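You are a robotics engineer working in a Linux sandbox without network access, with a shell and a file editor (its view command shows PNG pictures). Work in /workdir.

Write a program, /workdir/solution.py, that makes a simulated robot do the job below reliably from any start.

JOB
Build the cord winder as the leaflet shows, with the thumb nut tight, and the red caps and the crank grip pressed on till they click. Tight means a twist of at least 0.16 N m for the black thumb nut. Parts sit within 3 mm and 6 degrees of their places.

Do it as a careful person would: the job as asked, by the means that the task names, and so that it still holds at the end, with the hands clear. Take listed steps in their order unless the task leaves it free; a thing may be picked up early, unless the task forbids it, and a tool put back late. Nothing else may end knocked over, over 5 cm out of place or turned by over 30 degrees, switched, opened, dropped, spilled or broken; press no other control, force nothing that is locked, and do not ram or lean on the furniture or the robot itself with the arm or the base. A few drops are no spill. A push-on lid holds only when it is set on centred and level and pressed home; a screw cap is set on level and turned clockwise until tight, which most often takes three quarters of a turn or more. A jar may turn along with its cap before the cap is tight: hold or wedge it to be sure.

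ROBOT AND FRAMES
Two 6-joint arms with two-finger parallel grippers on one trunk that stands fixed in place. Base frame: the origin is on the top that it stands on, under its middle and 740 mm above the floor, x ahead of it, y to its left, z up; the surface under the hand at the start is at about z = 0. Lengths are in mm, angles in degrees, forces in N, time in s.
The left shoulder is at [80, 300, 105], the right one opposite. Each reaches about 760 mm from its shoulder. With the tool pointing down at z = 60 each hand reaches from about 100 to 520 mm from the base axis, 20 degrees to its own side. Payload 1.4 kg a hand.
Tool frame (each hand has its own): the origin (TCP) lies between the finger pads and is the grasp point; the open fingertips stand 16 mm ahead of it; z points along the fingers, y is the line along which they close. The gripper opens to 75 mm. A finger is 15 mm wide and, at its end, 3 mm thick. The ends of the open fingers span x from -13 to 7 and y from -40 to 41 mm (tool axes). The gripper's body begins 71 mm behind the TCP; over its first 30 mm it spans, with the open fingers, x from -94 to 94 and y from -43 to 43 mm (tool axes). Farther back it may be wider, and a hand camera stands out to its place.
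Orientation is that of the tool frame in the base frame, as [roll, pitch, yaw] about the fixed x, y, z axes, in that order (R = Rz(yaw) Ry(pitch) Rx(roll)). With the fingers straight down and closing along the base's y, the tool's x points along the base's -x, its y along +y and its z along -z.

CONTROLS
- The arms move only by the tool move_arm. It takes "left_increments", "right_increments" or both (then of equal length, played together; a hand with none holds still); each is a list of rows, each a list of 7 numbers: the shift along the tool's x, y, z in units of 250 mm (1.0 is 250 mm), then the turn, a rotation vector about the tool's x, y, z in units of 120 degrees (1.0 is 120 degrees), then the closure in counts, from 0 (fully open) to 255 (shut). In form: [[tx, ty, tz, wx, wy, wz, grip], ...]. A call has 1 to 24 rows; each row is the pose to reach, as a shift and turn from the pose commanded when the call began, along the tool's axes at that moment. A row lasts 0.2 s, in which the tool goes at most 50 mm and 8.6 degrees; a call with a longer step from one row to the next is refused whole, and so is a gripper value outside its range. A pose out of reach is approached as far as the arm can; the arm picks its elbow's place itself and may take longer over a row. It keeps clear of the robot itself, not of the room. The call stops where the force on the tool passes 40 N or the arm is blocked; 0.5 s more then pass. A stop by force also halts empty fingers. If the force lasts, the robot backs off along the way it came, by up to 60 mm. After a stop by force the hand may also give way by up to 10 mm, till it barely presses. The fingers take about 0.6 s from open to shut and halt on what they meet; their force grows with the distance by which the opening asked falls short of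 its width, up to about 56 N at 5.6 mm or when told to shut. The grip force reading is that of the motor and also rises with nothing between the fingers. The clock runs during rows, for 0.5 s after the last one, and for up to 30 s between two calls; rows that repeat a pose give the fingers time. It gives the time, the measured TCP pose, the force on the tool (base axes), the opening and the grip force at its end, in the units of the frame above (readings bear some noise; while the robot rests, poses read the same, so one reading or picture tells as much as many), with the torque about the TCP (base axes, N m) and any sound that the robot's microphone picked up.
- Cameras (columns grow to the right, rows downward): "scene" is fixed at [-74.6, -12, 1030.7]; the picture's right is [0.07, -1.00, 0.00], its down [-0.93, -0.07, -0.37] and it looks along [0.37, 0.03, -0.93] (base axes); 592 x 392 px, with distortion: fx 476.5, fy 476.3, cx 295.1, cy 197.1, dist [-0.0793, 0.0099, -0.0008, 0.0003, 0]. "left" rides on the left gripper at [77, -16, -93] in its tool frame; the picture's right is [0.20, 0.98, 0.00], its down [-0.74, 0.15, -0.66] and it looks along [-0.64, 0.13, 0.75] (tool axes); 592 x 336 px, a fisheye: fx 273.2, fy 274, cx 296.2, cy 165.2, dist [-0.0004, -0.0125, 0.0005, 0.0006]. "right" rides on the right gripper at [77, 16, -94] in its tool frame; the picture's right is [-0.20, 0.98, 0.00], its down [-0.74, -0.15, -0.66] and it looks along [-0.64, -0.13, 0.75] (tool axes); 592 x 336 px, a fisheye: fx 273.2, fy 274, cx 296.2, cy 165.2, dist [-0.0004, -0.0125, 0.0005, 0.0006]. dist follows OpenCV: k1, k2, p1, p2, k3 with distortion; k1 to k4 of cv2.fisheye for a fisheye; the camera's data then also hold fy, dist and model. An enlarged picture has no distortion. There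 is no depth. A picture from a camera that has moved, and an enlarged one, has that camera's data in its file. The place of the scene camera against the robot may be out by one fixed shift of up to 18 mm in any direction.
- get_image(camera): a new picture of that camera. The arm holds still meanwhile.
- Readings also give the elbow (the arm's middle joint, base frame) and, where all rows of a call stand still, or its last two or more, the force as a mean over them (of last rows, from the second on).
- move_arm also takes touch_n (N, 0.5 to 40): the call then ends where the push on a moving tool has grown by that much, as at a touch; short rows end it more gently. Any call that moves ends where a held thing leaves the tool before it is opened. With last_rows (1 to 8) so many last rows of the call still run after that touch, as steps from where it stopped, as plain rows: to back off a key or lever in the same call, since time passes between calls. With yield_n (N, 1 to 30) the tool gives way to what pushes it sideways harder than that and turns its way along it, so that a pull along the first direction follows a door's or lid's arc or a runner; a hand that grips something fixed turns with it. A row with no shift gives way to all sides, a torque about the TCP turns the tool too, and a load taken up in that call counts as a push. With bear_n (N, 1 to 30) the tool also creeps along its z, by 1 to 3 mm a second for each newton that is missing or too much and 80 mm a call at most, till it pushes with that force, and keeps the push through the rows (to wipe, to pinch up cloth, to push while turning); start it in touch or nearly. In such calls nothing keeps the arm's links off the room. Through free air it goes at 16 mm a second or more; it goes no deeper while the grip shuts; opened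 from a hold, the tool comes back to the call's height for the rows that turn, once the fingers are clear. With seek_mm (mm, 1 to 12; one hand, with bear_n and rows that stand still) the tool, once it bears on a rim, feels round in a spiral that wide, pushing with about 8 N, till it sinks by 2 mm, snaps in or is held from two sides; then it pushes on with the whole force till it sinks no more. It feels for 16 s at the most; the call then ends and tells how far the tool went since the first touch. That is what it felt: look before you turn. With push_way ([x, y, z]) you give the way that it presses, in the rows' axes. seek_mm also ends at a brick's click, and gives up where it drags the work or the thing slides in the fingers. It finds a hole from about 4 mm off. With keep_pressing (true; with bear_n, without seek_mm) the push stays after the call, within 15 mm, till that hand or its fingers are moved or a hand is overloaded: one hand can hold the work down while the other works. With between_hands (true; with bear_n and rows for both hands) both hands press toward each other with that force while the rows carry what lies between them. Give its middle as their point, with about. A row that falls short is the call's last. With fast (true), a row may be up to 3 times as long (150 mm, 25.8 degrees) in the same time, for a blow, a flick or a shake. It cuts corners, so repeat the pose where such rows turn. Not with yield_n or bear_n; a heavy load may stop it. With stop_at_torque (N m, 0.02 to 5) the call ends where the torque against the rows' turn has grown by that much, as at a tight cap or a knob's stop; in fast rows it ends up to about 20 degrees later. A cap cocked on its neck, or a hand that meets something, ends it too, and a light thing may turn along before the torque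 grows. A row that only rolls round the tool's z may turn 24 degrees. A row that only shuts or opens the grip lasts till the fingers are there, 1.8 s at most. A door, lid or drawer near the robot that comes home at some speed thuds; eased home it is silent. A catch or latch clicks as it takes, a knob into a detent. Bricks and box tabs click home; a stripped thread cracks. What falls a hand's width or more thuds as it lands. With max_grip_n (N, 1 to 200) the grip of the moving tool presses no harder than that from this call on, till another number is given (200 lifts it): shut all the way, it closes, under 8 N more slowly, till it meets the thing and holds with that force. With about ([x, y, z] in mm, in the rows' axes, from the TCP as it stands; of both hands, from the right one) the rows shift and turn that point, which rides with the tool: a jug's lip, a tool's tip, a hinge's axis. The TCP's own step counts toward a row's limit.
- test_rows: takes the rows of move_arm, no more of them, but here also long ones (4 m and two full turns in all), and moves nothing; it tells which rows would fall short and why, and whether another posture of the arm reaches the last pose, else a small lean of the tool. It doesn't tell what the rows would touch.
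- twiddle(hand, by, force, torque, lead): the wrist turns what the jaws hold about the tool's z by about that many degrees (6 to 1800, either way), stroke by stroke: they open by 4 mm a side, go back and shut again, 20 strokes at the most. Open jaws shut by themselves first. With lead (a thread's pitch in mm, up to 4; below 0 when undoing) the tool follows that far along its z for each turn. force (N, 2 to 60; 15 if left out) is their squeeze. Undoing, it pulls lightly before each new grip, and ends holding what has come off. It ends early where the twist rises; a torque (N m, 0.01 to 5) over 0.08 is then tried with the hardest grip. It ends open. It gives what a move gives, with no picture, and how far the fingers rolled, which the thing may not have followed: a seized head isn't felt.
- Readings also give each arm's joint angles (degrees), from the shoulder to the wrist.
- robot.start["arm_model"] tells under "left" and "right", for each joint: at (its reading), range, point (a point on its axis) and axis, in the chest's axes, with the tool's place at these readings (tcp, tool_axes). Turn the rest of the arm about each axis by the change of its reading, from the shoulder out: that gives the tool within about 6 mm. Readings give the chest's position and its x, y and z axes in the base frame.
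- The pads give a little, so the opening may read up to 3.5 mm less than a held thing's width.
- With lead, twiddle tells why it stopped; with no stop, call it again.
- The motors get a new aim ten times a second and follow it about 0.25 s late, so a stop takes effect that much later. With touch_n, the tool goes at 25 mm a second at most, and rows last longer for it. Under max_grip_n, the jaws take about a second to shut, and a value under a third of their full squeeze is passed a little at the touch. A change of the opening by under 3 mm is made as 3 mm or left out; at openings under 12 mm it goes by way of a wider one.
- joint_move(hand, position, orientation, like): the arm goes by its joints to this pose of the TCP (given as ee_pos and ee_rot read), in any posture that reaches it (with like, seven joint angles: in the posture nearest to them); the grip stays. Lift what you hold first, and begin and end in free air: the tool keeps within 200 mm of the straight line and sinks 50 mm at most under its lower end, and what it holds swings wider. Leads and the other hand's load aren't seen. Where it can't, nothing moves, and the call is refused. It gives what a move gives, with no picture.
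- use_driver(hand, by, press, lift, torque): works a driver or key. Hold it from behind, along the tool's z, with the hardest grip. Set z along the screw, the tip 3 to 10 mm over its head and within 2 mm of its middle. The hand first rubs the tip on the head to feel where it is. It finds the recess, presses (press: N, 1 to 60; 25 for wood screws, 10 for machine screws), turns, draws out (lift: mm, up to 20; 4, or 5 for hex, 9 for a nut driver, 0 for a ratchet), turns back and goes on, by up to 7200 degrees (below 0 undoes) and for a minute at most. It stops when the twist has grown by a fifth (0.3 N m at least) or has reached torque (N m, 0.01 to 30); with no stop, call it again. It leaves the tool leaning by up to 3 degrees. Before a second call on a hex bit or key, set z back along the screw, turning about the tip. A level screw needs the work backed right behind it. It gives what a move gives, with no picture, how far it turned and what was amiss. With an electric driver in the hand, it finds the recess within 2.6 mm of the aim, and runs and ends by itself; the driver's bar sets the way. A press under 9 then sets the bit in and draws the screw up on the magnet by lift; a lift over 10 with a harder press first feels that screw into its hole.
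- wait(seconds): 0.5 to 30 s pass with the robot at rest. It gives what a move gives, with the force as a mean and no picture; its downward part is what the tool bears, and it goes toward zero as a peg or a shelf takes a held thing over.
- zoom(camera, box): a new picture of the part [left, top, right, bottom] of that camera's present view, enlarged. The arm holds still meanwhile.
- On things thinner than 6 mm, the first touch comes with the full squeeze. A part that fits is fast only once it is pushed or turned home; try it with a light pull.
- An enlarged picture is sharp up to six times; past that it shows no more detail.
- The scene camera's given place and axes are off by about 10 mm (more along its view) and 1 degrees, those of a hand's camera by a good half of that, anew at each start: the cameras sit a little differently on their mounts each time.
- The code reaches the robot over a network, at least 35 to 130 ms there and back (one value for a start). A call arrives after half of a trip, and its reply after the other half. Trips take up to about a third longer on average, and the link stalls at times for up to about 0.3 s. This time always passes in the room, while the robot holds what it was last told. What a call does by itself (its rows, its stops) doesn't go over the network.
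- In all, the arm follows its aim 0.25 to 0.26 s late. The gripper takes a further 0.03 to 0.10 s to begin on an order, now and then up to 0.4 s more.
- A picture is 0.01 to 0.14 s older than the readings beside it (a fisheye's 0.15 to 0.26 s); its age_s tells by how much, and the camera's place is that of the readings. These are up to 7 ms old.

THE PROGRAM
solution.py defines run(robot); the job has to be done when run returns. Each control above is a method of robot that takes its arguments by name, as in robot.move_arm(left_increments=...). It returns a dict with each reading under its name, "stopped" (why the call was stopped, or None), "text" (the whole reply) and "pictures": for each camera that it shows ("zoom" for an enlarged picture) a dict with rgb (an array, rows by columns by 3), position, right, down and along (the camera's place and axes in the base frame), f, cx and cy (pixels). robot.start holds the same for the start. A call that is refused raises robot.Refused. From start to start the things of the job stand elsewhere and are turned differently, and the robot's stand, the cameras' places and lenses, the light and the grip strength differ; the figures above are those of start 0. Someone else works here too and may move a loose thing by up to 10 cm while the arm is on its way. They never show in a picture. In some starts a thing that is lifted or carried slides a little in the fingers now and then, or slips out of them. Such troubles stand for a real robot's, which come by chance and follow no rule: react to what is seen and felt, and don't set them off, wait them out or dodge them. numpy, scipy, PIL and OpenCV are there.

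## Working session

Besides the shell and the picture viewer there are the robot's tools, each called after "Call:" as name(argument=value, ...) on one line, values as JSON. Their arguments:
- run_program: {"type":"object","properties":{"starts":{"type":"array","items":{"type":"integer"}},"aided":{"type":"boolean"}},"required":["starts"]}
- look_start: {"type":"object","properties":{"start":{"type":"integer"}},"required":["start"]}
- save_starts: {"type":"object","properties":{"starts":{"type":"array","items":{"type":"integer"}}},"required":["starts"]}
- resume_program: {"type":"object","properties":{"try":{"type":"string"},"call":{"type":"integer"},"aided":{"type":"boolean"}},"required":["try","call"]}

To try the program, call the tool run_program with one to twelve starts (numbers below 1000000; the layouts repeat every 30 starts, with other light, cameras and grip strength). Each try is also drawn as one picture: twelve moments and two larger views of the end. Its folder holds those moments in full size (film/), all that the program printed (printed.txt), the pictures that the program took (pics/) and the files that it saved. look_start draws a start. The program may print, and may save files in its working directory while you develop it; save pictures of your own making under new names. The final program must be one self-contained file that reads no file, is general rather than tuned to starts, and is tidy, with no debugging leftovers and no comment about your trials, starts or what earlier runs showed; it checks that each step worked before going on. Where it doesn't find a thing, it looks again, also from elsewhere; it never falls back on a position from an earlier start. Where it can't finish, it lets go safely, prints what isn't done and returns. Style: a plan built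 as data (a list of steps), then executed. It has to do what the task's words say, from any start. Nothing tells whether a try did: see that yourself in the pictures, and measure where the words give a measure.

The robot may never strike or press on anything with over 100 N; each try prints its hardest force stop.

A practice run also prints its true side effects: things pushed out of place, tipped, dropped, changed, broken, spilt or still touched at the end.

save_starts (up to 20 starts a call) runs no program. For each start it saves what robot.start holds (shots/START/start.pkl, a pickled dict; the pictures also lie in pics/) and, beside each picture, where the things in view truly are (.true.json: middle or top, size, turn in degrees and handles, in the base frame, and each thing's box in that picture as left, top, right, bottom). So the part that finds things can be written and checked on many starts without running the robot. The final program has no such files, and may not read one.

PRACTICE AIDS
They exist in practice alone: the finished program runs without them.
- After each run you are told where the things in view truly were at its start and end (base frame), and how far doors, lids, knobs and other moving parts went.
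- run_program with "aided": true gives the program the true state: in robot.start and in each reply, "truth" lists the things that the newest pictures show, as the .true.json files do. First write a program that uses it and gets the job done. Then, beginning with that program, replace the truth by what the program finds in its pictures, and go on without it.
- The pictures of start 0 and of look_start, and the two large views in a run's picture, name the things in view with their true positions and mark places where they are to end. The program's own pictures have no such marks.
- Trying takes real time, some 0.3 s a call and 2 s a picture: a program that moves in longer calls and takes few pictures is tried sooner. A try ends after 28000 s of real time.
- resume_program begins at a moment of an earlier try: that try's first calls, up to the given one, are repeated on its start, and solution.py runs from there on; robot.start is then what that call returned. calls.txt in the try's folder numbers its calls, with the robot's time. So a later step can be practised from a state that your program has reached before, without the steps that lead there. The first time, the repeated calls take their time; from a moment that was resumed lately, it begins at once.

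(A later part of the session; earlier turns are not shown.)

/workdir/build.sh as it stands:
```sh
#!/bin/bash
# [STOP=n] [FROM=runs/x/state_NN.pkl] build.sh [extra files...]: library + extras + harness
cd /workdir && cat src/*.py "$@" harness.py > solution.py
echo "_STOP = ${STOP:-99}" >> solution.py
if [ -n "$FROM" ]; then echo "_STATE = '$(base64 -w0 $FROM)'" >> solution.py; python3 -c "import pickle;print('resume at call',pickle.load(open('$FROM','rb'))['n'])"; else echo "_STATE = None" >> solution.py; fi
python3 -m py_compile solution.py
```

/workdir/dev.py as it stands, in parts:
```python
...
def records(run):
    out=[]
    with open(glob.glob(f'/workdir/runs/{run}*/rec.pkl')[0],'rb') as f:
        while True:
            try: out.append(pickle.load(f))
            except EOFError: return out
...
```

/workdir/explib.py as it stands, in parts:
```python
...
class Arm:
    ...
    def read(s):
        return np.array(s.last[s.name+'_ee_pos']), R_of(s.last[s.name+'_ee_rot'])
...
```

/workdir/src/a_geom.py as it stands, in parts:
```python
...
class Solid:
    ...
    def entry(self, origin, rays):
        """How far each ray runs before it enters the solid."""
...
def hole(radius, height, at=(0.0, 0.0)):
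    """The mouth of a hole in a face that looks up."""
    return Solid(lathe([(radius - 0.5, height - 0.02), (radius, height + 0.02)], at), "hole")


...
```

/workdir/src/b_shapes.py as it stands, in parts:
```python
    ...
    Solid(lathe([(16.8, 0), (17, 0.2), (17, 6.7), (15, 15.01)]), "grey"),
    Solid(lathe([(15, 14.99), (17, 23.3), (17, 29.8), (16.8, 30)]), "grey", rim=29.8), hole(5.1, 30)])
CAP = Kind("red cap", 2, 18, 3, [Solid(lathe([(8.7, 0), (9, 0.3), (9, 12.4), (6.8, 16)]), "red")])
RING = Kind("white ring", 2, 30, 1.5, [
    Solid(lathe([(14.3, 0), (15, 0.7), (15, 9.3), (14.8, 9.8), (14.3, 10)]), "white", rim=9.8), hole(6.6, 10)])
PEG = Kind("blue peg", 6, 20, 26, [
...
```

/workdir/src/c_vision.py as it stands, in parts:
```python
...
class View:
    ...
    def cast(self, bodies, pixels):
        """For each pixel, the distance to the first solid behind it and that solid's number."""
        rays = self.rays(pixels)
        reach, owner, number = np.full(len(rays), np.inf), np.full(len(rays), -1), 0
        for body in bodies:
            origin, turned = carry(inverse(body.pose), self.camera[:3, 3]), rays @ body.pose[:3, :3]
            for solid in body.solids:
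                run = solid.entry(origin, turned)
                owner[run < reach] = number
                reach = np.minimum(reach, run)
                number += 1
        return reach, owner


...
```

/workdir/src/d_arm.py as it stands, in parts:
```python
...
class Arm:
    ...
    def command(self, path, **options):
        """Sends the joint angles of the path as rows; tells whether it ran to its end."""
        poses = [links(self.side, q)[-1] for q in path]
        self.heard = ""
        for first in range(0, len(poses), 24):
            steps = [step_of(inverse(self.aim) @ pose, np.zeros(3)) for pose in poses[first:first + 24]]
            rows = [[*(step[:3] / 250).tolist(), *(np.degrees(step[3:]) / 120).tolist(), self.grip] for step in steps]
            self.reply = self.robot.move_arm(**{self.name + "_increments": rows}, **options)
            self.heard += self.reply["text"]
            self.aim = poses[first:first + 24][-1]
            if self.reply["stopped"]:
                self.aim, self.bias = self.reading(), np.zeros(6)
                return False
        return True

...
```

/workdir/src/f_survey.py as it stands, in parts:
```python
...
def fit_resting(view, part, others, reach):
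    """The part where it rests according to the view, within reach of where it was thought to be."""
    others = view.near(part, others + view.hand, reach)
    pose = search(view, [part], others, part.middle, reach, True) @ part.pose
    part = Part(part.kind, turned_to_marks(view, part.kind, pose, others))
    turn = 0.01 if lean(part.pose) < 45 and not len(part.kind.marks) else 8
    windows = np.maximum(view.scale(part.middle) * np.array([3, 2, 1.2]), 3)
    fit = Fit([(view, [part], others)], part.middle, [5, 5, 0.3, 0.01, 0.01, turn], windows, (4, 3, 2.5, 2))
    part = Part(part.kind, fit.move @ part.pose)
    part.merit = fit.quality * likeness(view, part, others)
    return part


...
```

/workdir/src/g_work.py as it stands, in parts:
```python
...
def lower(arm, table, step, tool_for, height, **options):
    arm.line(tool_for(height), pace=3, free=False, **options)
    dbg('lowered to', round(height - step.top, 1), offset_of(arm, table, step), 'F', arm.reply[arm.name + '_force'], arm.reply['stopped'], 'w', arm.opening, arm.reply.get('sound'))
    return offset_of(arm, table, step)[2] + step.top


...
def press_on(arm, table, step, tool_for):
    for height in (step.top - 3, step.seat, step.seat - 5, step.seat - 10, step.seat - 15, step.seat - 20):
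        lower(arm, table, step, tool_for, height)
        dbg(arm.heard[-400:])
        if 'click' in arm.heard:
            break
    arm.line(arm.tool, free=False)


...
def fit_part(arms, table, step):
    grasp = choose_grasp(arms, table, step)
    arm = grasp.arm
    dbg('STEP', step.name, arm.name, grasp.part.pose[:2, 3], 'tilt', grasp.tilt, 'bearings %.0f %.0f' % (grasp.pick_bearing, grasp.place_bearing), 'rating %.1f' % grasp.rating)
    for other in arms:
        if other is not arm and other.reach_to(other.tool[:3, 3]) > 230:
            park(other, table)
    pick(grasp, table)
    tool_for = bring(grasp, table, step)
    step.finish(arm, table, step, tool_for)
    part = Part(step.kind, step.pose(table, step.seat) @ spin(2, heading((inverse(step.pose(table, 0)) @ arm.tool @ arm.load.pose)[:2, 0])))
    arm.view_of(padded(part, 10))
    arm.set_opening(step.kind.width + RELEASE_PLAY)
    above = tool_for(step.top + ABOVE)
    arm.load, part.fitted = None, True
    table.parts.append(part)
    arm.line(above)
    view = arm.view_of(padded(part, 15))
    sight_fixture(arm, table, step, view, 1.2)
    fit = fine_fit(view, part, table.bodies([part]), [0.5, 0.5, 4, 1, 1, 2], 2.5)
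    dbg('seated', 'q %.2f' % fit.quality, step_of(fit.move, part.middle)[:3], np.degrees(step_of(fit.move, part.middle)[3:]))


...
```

View /workdir/tmp/a.png

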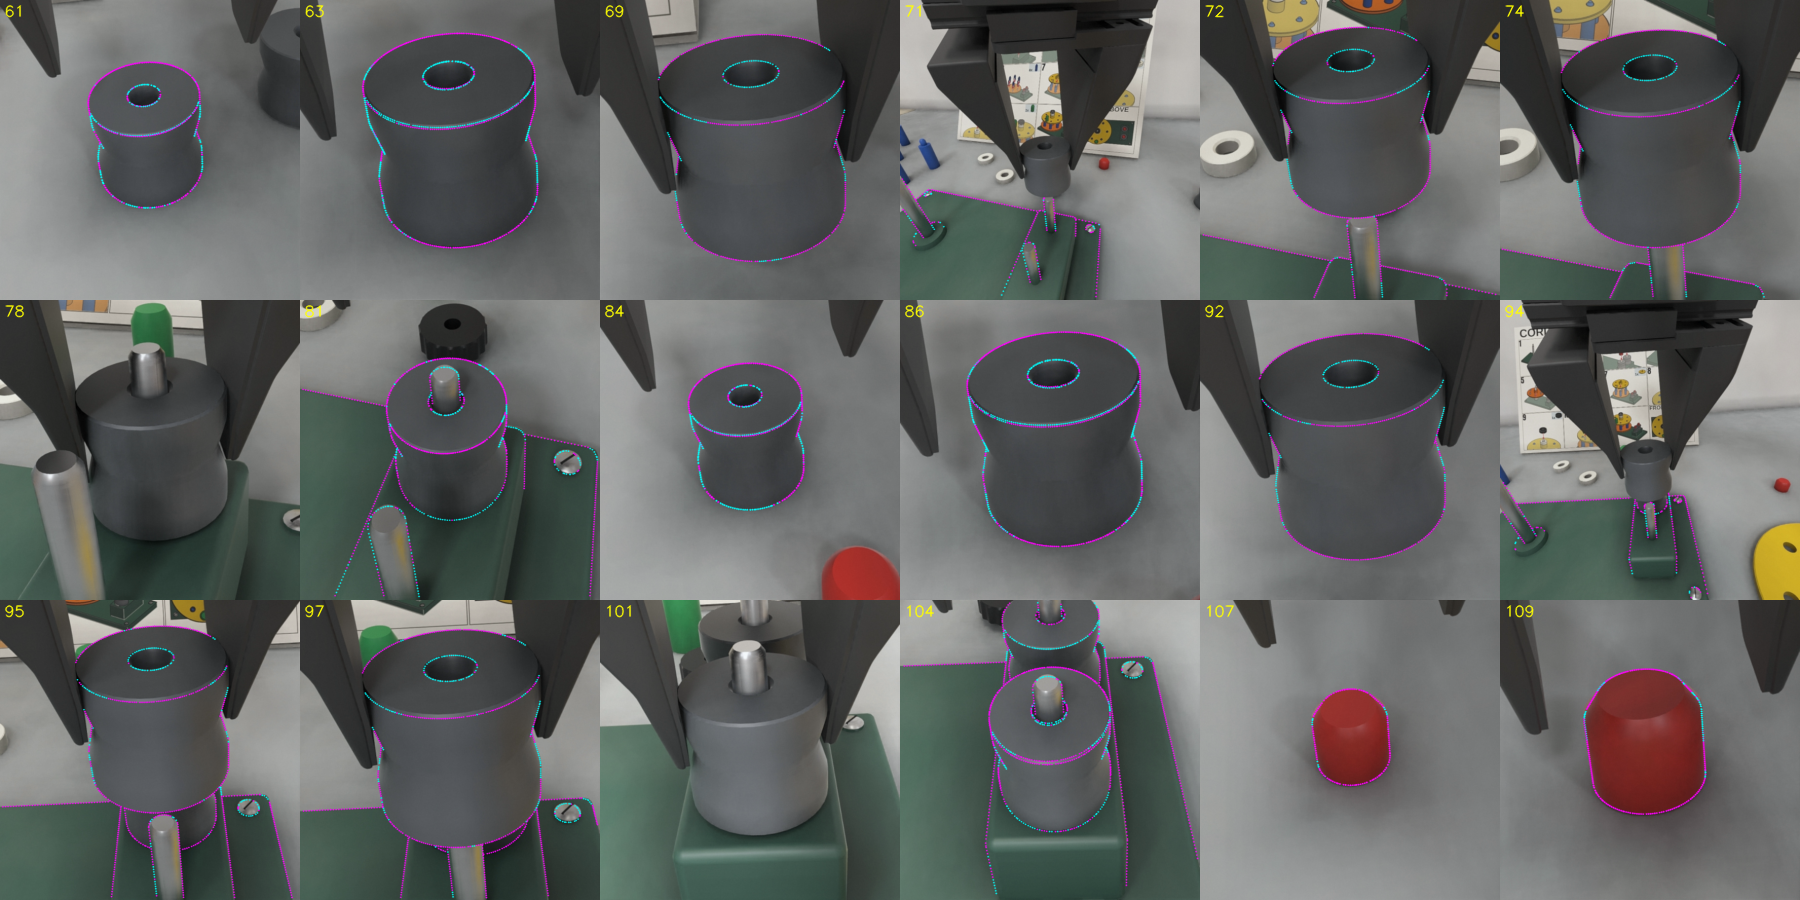

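```bash
cd /workdir && cat > lg.sh <<'E'
#!/bin/bash
# lg.sh run [from call] [to call]
awk -v a=${2:-0} -v b=${3:-99999} '{n=substr($1,2)+0; if (substr($1,1,1)!="[") {if (ok && $0 !~ /^(right_|left_|chest|right j|left j)/) print; next} ok=(n>=a && n<=b); if (ok) print}' /workdir/runs/$1*/out.txt | grep -v '^\[[0-9 ]*\] [a-z ]* 0\.[0-9]* \[' | cut -c1-${W:-200}
E
chmod +x lg.sh; ./lg.sh 012 129 | grep -v 'rot\|^\[[0-9 ]*\] \]'; python3 - <<'E'
exec(open('/workdir/dev.py').read())
R=records('012')
for n,(name,kw,r) in enumerate(R):
    if name=='move_arm':
        t=[l for l in r['text'].split('\n') if not l.startswith(('right','left','chest','t:'))]
        if t: print(n,t,[k for k in r if not k.startswith(('right','left'))])
E
```

```text
[129 140] lowered to -24.3 [ 1.11  0.85 -9.34] F [0.0, 0.1, 11.1] None w 16.8 None
[130 141] lowered to -29.3 [  0.63   1.38 -10.45] F [-0.3, -0.2, 13.3] None w 16.8 None
[130 141] -154.2]
heard: snap
[135 145] fixture q 0.67 n 572 [-0.36  0.39  0.21] [-0.01 -0.01  0.17]
[135 145] state 3 saved at call 135
[135 145] STEP red cap 2 right [ 197.31 -129.26] tilt 20 bearings 13 32 rating 0.0
[138 148] sight red cap [ 199.82 -128.01    1.49] [2.51 1.25 1.59] merit 0.79 q 0.83
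[140 150] sight red cap [ 198.45 -128.9     2.87] [-1.37 -0.89  2.87] merit 0.70 q 0.83
[143 153] grasp error [ 0.54 -0.64  0.97]
[144 154] closed 16.8 55.9 [ 0.24 -1.05  0.77]
[146 156] held q 0.86 change [-0.65 -0.06  0.71] [-0.05  0.59  0.01] at [ 2.98 -0.05 21.57] lean 1.2
[148 160] fixture q 0.62 n 459 [0.32 0.72 0.06] [0.05 0.05 0.03]
[149 160] held q 0.83 change [ 0.04 -0.03 -0.  ] [ 0.61 -0.37 -0.16] at [ 2.97 -0.17 21.58] lean 0.6
[149 160] fixture q 0.65 n 619 [-0.84 -0.18  0.51] [ 0.19 -0.3   0.07]
[149 160] offset [ 0.48 -0.45 20.88]
[150 161] moved [-1.14 -1.37  5.05]
[151 161] held q 0.83 change [ 0.16  0.06 -0.24] [-0.17  0.75  0.03] at [ 3.23 -0.08 21.3 ] lean 0.9
[151 161] fixture q 0.80 n 480 [ 0.26 -0.52  0.19] [ 0.1   0.07 -0.14]
[151 161] offset [-1.74 -0.96  5.04]
[152 162] moved [-0.68  0.26  3.67]
[153 162] held q 0.83 change [-0.01  0.01  0.01] [ 0.02 -0.   -0.04] at [ 3.22 -0.08 21.31] lean 0.2
[153 162] fixture q 0.78 n 477 [ 0.52 -0.31 -0.29] [-0.01  0.01 -0.05]
[153 162] offset [-1.19  0.58  3.96]
[154 164] moved [-0.31 -0.17  3.81]
[155 164] held q 0.83 change [-0.06 -0.04  0.12] [-0.02 -0.2  -0.03] at [ 3.13 -0.11 21.44] lean 0.2
[155 164] fixture q 0.60 n 499 [ 0.88  0.16 -0.57] [-0.18 -0.19  0.01]
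[155 164] offset [-1.04 -0.31  4.29]
[156 165] moved [-0.62  0.01  4.29]
[157 165] held q 0.82 change [ 0.04  0.02 -0.09] [-0.02  0.14 -0.04] at [ 3.19 -0.1  21.35] lean 0.1
[157 165] fixture q 0.61 n 492 [-0.07  0.07 -0.06] [-0.06 -0.01 -0.03]
[157 165] offset [-0.63 -0.09  4.42]
[158 166] lowered to -3.0 [-0.03 -0.06 -3.48] F [0.4, -0.1, 1.5] None w 16.8 None
[159 168] lowered to -9.3 [ 0.25  0.24 -7.66] F [0.4, 0.3, 3.4] None w 16.8 None
[160 169] lowered to -14.3 [ 0.32  0.32 -8.14] F [1.2, 0.4, 8.1] None w 16.8 None
[161 170] lowered to -19.3 [ 0.54  0.24 -8.59] F [-1.3, 0.0, 10.1] None w 16.8 None
[161 170] t: [176.3, 21.1, -150.4]
[162 171] lowered to -24.3 [ 0.39  0.63 -8.94] F [-2.0, -1.2, 12.3] None w 16.8 None
[162 171] 3, 21.6, -150.3]
[163 172] lowered to -29.3 [ 0.21  0.56 -9.73] F [-2.6, -0.2, 15.8] None w 16.8 None
[163 172] 0.4]
heard: snap
[168 177] fixture q 0.62 n 841 [-1.18  0.39  0.81] [0.05 0.12 0.32]
[168 177] state 4 saved at call 168
[168 177] real time 158.90493440628052
130 ['heard: snap'] ['stopped', 'text', 't', 'chest position', 'chest axes', 'heard', 'pictures']
163 ['heard: snap'] ['stopped', 'text', 't', 'chest position', 'chest axes', 'heard', 'pictures']
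```

```bash
cd /workdir && sed -i 's/self.heard += self.reply\["text"\]/self.heard += str(self.reply.get("heard") or "")/' src/d_arm.py && sed -i "s/        dbg(arm.heard\[-400:\])//; s/if 'click' in arm.heard:/if arm.heard:/; s/arm.reply.get('sound'))/arm.heard)/; s/step.seat - 15, step.seat - 20):/step.seat - 15, step.seat - 20, step.seat - 27, step.seat - 35):/; s/dbg('seated'/dbg(' seated'/" src/g_work.py && STOP=14 FROM=runs/012_start0/state_04.pkl ./build.sh; grep -c seated runs/012_start0/out.txt;  grep seated runs/012_start0/out.txt
```

```text
resume at call 168
4
[81 89] seated q 0.77 [-0.25 -0.08  0.18] [-0.19  0.2   0.56]
[104 115] seated q 0.68 [-0.06 -0.01  0.09] [-0.17  2.01 -1.18]
[135 145] seated q 0.86 [ 0.14 -0.05  0.31] [ 0.36 -0.75  0.43]
[168 177] seated q 0.86 [ 0.03 -0.03  0.24] [ 0.53 -1.11 -0.28]
```

Call:
resume_program(try="012_start0", call=168)

```text
start 0: the program ran to its end; ended at 180 s after 3 calls; force stops 0; side effects: none; picture: runs/013_start0/film.png
truly, at the start (base frame, mm): orange disc middle [220.0, 218.0, 16.0], turned -95.0 degrees; yellow disc middle [274.0, -310.0, 14.0], turned -92.0 degrees; white ring middle [504.0, 40.0, 5.0], turned -77.0 degrees; white ring middle [461.0, -28.0, 5.0], turned -55.0 degrees; blue peg middle [336.0, 276.0, 31.0], turned -78.0 degrees; blue peg middle [398.0, 213.0, 31.0], turned -121.0 degrees; blue peg middle [463.0, 133.0, 31.0], turned -80.0 degrees; blue peg middle [529.0, 298.0, 31.0], turned -121.0 degrees; blue peg middle [468.0, 241.0, 31.0], turned -53.0 degrees; blue peg middle [410.0, 148.0, 31.0], turned -58.0 degrees; grey roller middle [446.0, -265.0, 15.0], turned -83.0 degrees; grey roller middle [469.0, -324.0, 15.0], turned -93.0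 degrees; black thumb nut middle [450.0, -116.0, 9.0], turned -111.0 degrees; green crank grip middle [506.0, -93.0, 20.0], turned -108.0 degrees; red cap middle [415.0, -338.0, 8.0], turned -60.0 degrees; red cap middle [530.0, -189.0, 8.0], turned -108.0 degrees
truly, at the end (base frame, mm): orange disc middle [220.0, 218.0, 16.0], turned -95.0 degrees; yellow disc middle [274.0, -310.0, 14.0], turned -92.0 degrees; white ring middle [504.0, 40.0, 5.0], turned -77.0 degrees; white ring middle [461.0, -28.0, 5.0], turned -55.0 degrees; blue peg middle [336.0, 276.0, 31.0], turned -78.0 degrees; blue peg middle [398.0, 213.0, 31.0], turned -121.0 degrees; blue peg middle [463.0, 133.0, 31.0], turned -80.0 degrees; blue peg middle [529.0, 298.0, 31.0], turned -121.0 degrees; blue peg middle [468.0, 241.0, 31.0], turned -53.0 degrees; blue peg middle [410.0, 148.0, 31.0], turned -58.0 degrees; grey roller middle [354.0, -145.0, 61.0], turned -60.0 degrees; grey roller middle [312.0, -145.0, 61.0], turned -77.0 degrees; black thumb nut middle [450.0, -116.0, 9.0], turned -111.0 degrees; green crank grip middle [506.0, -93.0, 20.0], turned -108.0 degrees; red cap middle [354.0, -145.0, 85.0], turned -25.0 degrees; red cap middle [312.0, -145.0, 85.0], turned -89.0 degrees
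art
    pick(grasp, table)
    ~~~~^^^^^^^^^^^^^^
  File "solution.py", line 1312, in pick
    foot = sight_loose(arm, table, part, 20)
  File "solution.py", line 1284, in sight_loose
    raise Trouble(f"the {part.kind.name} isn't where it was")
<run_path>.Trouble: the white ring isn't where it was
```

```bash
cd /workdir; ./lg.sh 013 | head -5; python3 show.py 013 0 999 592
```

```text
[168 0] state 4 saved at call 168
[168 0] STEP lower white ring right [127.71  32.51] tilt 20 bearings 34 47 rating 0.0
[171 180] Traceback (most recent call last):
  File "solution.py", line 1517, in run
    for step in _PLAN[S['index']:]: fit_part(arms, table, step)
```

View /workdir/tmp/a.png

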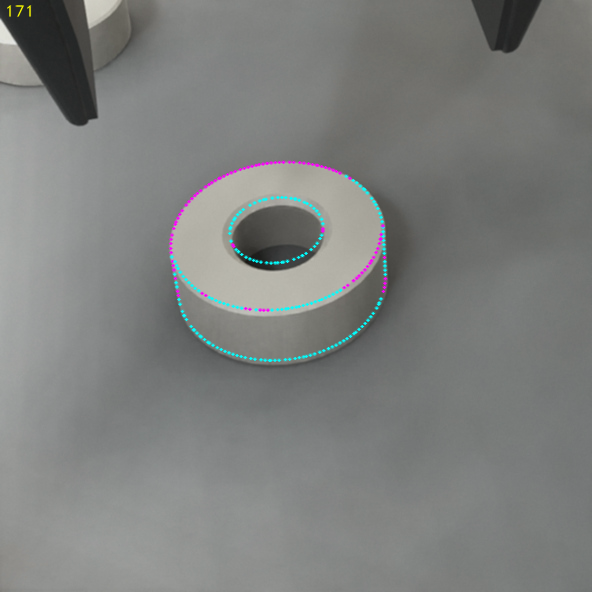

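```bash
cd /workdir && python3 - <<'E'
p='/workdir/src/f_survey.py'; s=open(p).read()
s=s.replace('[5, 5, 0.3, 0.01, 0.01, turn], windows, (4, 3, 2.5, 2))','[5, 5, 1, 0.01, 0.01, turn], windows, (windows[-1], 4, 3, 2.5))')
open(p,'w').write(s)
p='/workdir/src/c_vision.py'; s=open(p).read()
s=s.replace('run = solid.entry(origin, turned)\n','run = solid.entry(origin, turned) - (2.5 if solid.colour == "hole" else 0)\n')
open(p,'w').write(s)
p='/workdir/src/b_shapes.py'; s=open(p).read()
s=s.replace('hole(6.6, 10)','hole(6.4, 9.2)').replace('hole(5.1, 30)','hole(4.7, 29.3)')
open(p,'w').write(s)
p='/workdir/src/a_geom.py'; s=open(p).read()
s=s.replace('"""The mouth of a hole in a face that looks up."""','"""The mouth of a hole in a face that looks up, just under that face."""')
open(p,'w').write(s)
E
STOP=14 FROM=runs/012_start0/state_04.pkl ./build.sh
```

```text
resume at call 168
```

Call:
resume_program(try="012_start0", call=168)

```text
start 0: the program ran to its end; ended at 491 s after 288 calls; force stops 0; side effects: none; picture: runs/014_start0/film.png
truly, at the start (base frame, mm): orange disc middle [220.0, 218.0, 16.0], turned -95.0 degrees; yellow disc middle [274.0, -310.0, 14.0], turned -92.0 degrees; white ring middle [504.0, 40.0, 5.0], turned -77.0 degrees; white ring middle [461.0, -28.0, 5.0], turned -55.0 degrees; blue peg middle [336.0, 276.0, 31.0], turned -78.0 degrees; blue peg middle [398.0, 213.0, 31.0], turned -121.0 degrees; blue peg middle [463.0, 133.0, 31.0], turned -80.0 degrees; blue peg middle [529.0, 298.0, 31.0], turned -121.0 degrees; blue peg middle [468.0, 241.0, 31.0], turned -53.0 degrees; blue peg middle [410.0, 148.0, 31.0], turned -58.0 degrees; grey roller middle [446.0, -265.0, 15.0], turned -83.0 degrees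; grey roller middle [469.0, -324.0, 15.0], turned -93.0 degrees; black thumb nut middle [450.0, -116.0, 9.0], turned -111.0 degrees; green crank grip middle [506.0, -93.0, 20.0], turned -108.0 degrees; red cap middle [415.0, -338.0, 8.0], turned -60.0 degrees; red cap middle [530.0, -189.0, 8.0], turned -108.0 degrees
truly, at the end (base frame, mm): orange disc middle [333.0, -5.0, 46.0], turned -86.0 degrees; yellow disc middle [333.0, -5.0, 102.0], turned -87.0 degrees; white ring middle [333.0, -5.0, 121.0], turned -95.0 degrees; blue peg middle [330.0, 47.0, 69.0], turned -115.0 degrees; blue peg middle [286.0, 19.0, 69.0], turned -154.0 degrees; blue peg middle [379.0, -28.0, 69.0], turned -99.0 degrees; blue peg middle [376.0, 24.0, 69.0], turned 175.0 degrees; blue peg middle [313.0, -28.0, 48.0], turned -140.0 degrees; blue peg middle [289.0, -33.0, 69.0], turned -84.0 degrees; grey roller middle [354.0, -145.0, 61.0], turned -60.0 degrees; grey roller middle [312.0, -145.0, 61.0], turned -77.0 degrees; black thumb nut middle [450.0, -116.0, 9.0], turned -111.0 degrees; green crank grip middle [506.0, -93.0, 20.0], turned -108.0 degrees; red cap middle [354.0, -145.0, 85.0], turned -25.0 degrees; red cap middle [312.0, -145.0, 85.0], turned -89.0 degrees; leaflet middle [663.0, -41.0, 133.0], turned -91.0 degrees
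```

```bash
cd /workdir; W=150 ./lg.sh 014 | grep -v 'moved\|held\|fixture\|sight' | cut -d' ' -f1,3-
```

```text
[168 state 4 saved at call 168
[168 STEP lower white ring right [127.71  32.51] tilt 20 bearings 34 47 rating 0.0
[176 grasp error [ 0.56 -0.45  0.17]
[177 closed 28.7 56.0 [ 0.46 -0.35  0.17]
[182 offset [ 0.91 -0.76 17.14]
[184 offset [-1.42  1.02  3.1 ]
[186 offset [-1.56 -0.43  3.45]
[188 offset [ 0.31 -0.7   3.46]
[190 offset [-0.29 -0.3   3.51]
[191 lowered to -4.0 [-0.96 -0.45 -3.77] F [1.8, 1.1, 0.4] None w 28.7 
[192 lowered to -10.0 [ -1.    -0.98 -11.47] F [2.1, 3.2, 2.2] None w 28.7 
[193 lowered to -67.5 [ -1.92  -1.28 -66.38] F [-0.3, 0.3, 1.5] None w 28.7 
[197 state 5 saved at call 197
[197 STEP orange disc left [-113.6   279.62] tilt 20 bearings 305 -50 rating -0.3
[206 grasp error [-1.49  2.27  9.87]
[207 closed 28.9 55.9 [-1.4   2.58  9.73]
[212 offset [ 2.57 -2.48 17.83]
[214 offset [ 1.63 -0.76 -1.74]
[216 offset [ 2.75 -0.01  0.13]
[218 offset [ 1.44 -0.05  2.81]
[220 offset [-0.22 -0.38  2.65]
[221 lowered to -4.0 [-0.45  0.92 -5.5 ] F [2.4, -3.5, 0.3] None w 28.7 
[222 lowered to -10.0 [ -0.38   1.02 -11.51] F [2.0, -4.0, 0.7] None w 28.7 
[224 lowered to -78.0 [  0.63   1.41 -79.71] F [2.0, -3.1, -1.1] None w 28.7 
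[228 state 6 saved at call 228
[228 STEP blue peg 1 left [  3.57 338.74] tilt 20 bearings -5 -45 rating 0.0
[236 grasp error [-2.33 -0.14 -0.12]
[237 closed 19.0 56.6 [-2.23  0.33 -0.02]
[242 offset [ 0.14  1.94 18.45]
[244 offset [0.11 0.84 5.04]
[246 offset [-1.75  1.86  3.27]
[248 offset [ 1.9  -1.73  2.53]
[250 offset [ 1.25 -1.17  2.53]
[251 lowered to -4.0 [ 0.49  0.03 -4.85] F [0.5, -2.1, 1.1] None w 19.0 
[252 lowered to -10.0 [ 0.63 -0.31 -9.26] F [-0.1, -0.6, 2.1] None w 19.0 
[253 lowered to -15.5 [  0.59  -0.21 -14.75] F [-0.8, -0.5, 1.2] None w 19.0 
[257 state 7 saved at call 257
[257 STEP blue peg 2 left [ 65.47 273.88] tilt 20 bearings -15 -53 rating 0.0
[265 grasp error [0.96 0.41 0.3 ]
[266 closed 19.0 56.0 [0.86 0.42 0.3 ]
[271 offset [-0.87 -0.87 18.08]
[273 offset [-1.23 -0.03  4.23]
[275 offset [-1.93  0.7   1.58]
[277 offset [-1.07 -0.37  2.39]
[279 offset [-0.74  0.82  3.31]
[280 lowered to -4.0 [ 0.81 -0.1  -2.45] F [-0.1, -1.0, 2.3] None w 18.9 
[281 lowered to -10.0 [  0.01   0.4  -10.75] F [0.4, -0.3, 3.3] None w 18.9 
[282 lowered to -15.5 [  0.45   0.18 -11.87] F [-2.6, 1.7, 4.8] None w 18.9 
[286 state 8 saved at call 286
[286 STEP blue peg 3 left [ 78.36 209.2 ] tilt 20 bearings -25 -58 rating 0.0
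[293 grasp error [-0.01  0.73 -0.72]
[294 closed 18.9 55.4 [ 1.41 -0.16 -0.52]
[299 offset [-0.2  -1.79 17.47]
[301 offset [0.53 0.94 3.5 ]
[303 offset [1.56 2.11 1.01]
[305 offset [0.24 1.95 1.39]
[307 offset [-0.92  0.75  1.91]
[308 lowered to -4.0 [ 0.77 -0.1  -4.68] F [1.4, -0.3, 2.0] None w 18.9 
[309 lowered to -10.0 [ 0.32 -0.64 -8.61] F [0.1, 0.2, 1.0] None w 18.9 
[310 lowered to -15.5 [  0.1   -0.46 -13.31] F [-0.2, -0.5, 1.4] None w 18.9 
[314 state 9 saved at call 314
[314 STEP blue peg 4 left [137.11 302.85] tilt 20 bearings -9 -75 rating -0.2
[322 grasp error [2.28 0.04 1.88]
[323 closed 18.9 56.0 [ 2.78 -0.17  1.96]
[328 offset [ 0.84 -0.13 11.48]
[330 offset [ 1.19 -3.18 -1.5 ]
[332 offset [ 1.61 -0.32  6.04]
[334 offset [ 1.58 -4.03  3.53]
[336 offset [0.61 1.37 5.03]
[337 lowered to -4.0 [ 0.59 -0.27 -1.7 ] F [2.2, -4.2, 3.3] None w 18.9 
[338 lowered to -10.0 [ 1.39 -0.07 -2.56] F [2.7, -3.4, 4.3] None w 18.9 
[339 lowered to -15.5 [ 0.74 -1.22 -3.47] F [0.6, -0.1, 6.2] None w 18.9 
[343 state 10 saved at call 343
[343 STEP blue peg 5 left [132.63 194.17] tilt 20 bearings -23 -48 rating 0.0
[351 grasp error [-1.53  1.27 -1.33]
[352 closed 19.0 56.5 [ 0.17  0.75 -1.05]
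[357 offset [-1.28 -2.52 21.73]
[359 offset [-1.19  0.75 -0.19]
[361 offset [-1.23  1.25  0.42]
[363 offset [-0.46 -0.93  3.97]
[365 offset [ 0.63 -0.25  0.02]
[366 lowered to -4.0 [ 0.16 -0.84 -4.64] F [2.5, -2.6, 0.2] None w 19.0 
[367 lowered to -10.0 [  0.46  -1.06 -10.86] F [1.0, -0.9, 2.1] None w 19.0 
[368 lowered to -15.5 [  0.48  -1.07 -11.02] F [1.9, -2.4, 4.0] None w 19.0 
[372 state 11 saved at call 372
[372 STEP blue peg 6 left [197.1  359.82] tilt 20 bearings -0 -63 rating -0.5
[379 grasp error [-0.71  0.18  0.77]
[380 closed 19.0 56.1 [-0.71  0.18  0.77]
[385 offset [ 1.54 -0.86 11.15]
[387 offset [0.37 1.23 3.92]
[389 offset [-0.05  1.38  1.15]
[391 offset [-0.79  1.03 -1.36]
[393 offset [-0.44  0.7   0.58]
[394 lowered to -4.0 [ 0.66 -0.93 -6.51] F [1.0, -1.6, -0.3] None w 18.9 
[395 lowered to -10.0 [  0.44  -0.19 -10.79] F [1.3, -1.2, 1.1] None w 18.9 
[396 lowered to -15.5 [ -0.45   0.33 -18.17] F [2.0, -1.5, 0.6] None w 18.7 
[400 state 12 saved at call 400
[400 STEP yellow disc right [ -58.29 -250.79] tilt 20 bearings 43 47 rating -1.0
[407 grasp error [-0.55  0.23  0.35]
[408 closed 28.7 55.7 [-0.45 -0.06 -0.04]
[413 offset [-0.36 -3.33 18.93]
[415 offset [-0.49 -0.74 -2.2 ]
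[417 offset [-1.25 -0.5   1.44]
[419 offset [-0.11 -0.07  1.8 ]
[420 lowered to -4.0 [-0.32 -1.03 -5.  ] F [1.6, 2.6, 0.1] None w 28.7 
[421 lowered to -10.0 [  0.47   0.02 -11.3 ] F [2.6, 1.8, -0.3] None w 28.7 
[422 lowered to -52.4 [ -0.88  -0.4  -53.34] F [3.0, 2.3, 1.0] None w 28.7 
[426 state 13 saved at call 426
[426 STEP upper white ring left [171.49 100.08] tilt 20 bearings -31 -50 rating 0.0
[435 grasp error [-1.73  0.89  0.42]
[436 closed 28.1 56.4 [ 0.48 -0.15  1.02]
[441 offset [ 6.35 -4.65 14.33]
[443 offset [-2.    0.39  0.1 ]
[445 offset [-1.84  0.23  0.32]
[447 offset [-0.28 -1.46  2.82]
[449 offset [-0.32 -0.16  2.33]
[450 lowered to -4.0 [ 0.22 -0.6  -4.49] F [1.7, -2.7, 0.9] None w 28.1 
[451 lowered to -10.0 [  0.13  -1.65 -10.72] F [3.0, -2.1, 2.7] None w 28.1 
[452 lowered to -24.4 [  1.67  -2.56 -22.97] F [2.8, -3.6, 1.5] None w 28.1 
[456 state 14 saved at call 456
[456 real time 351.5993502140045
```

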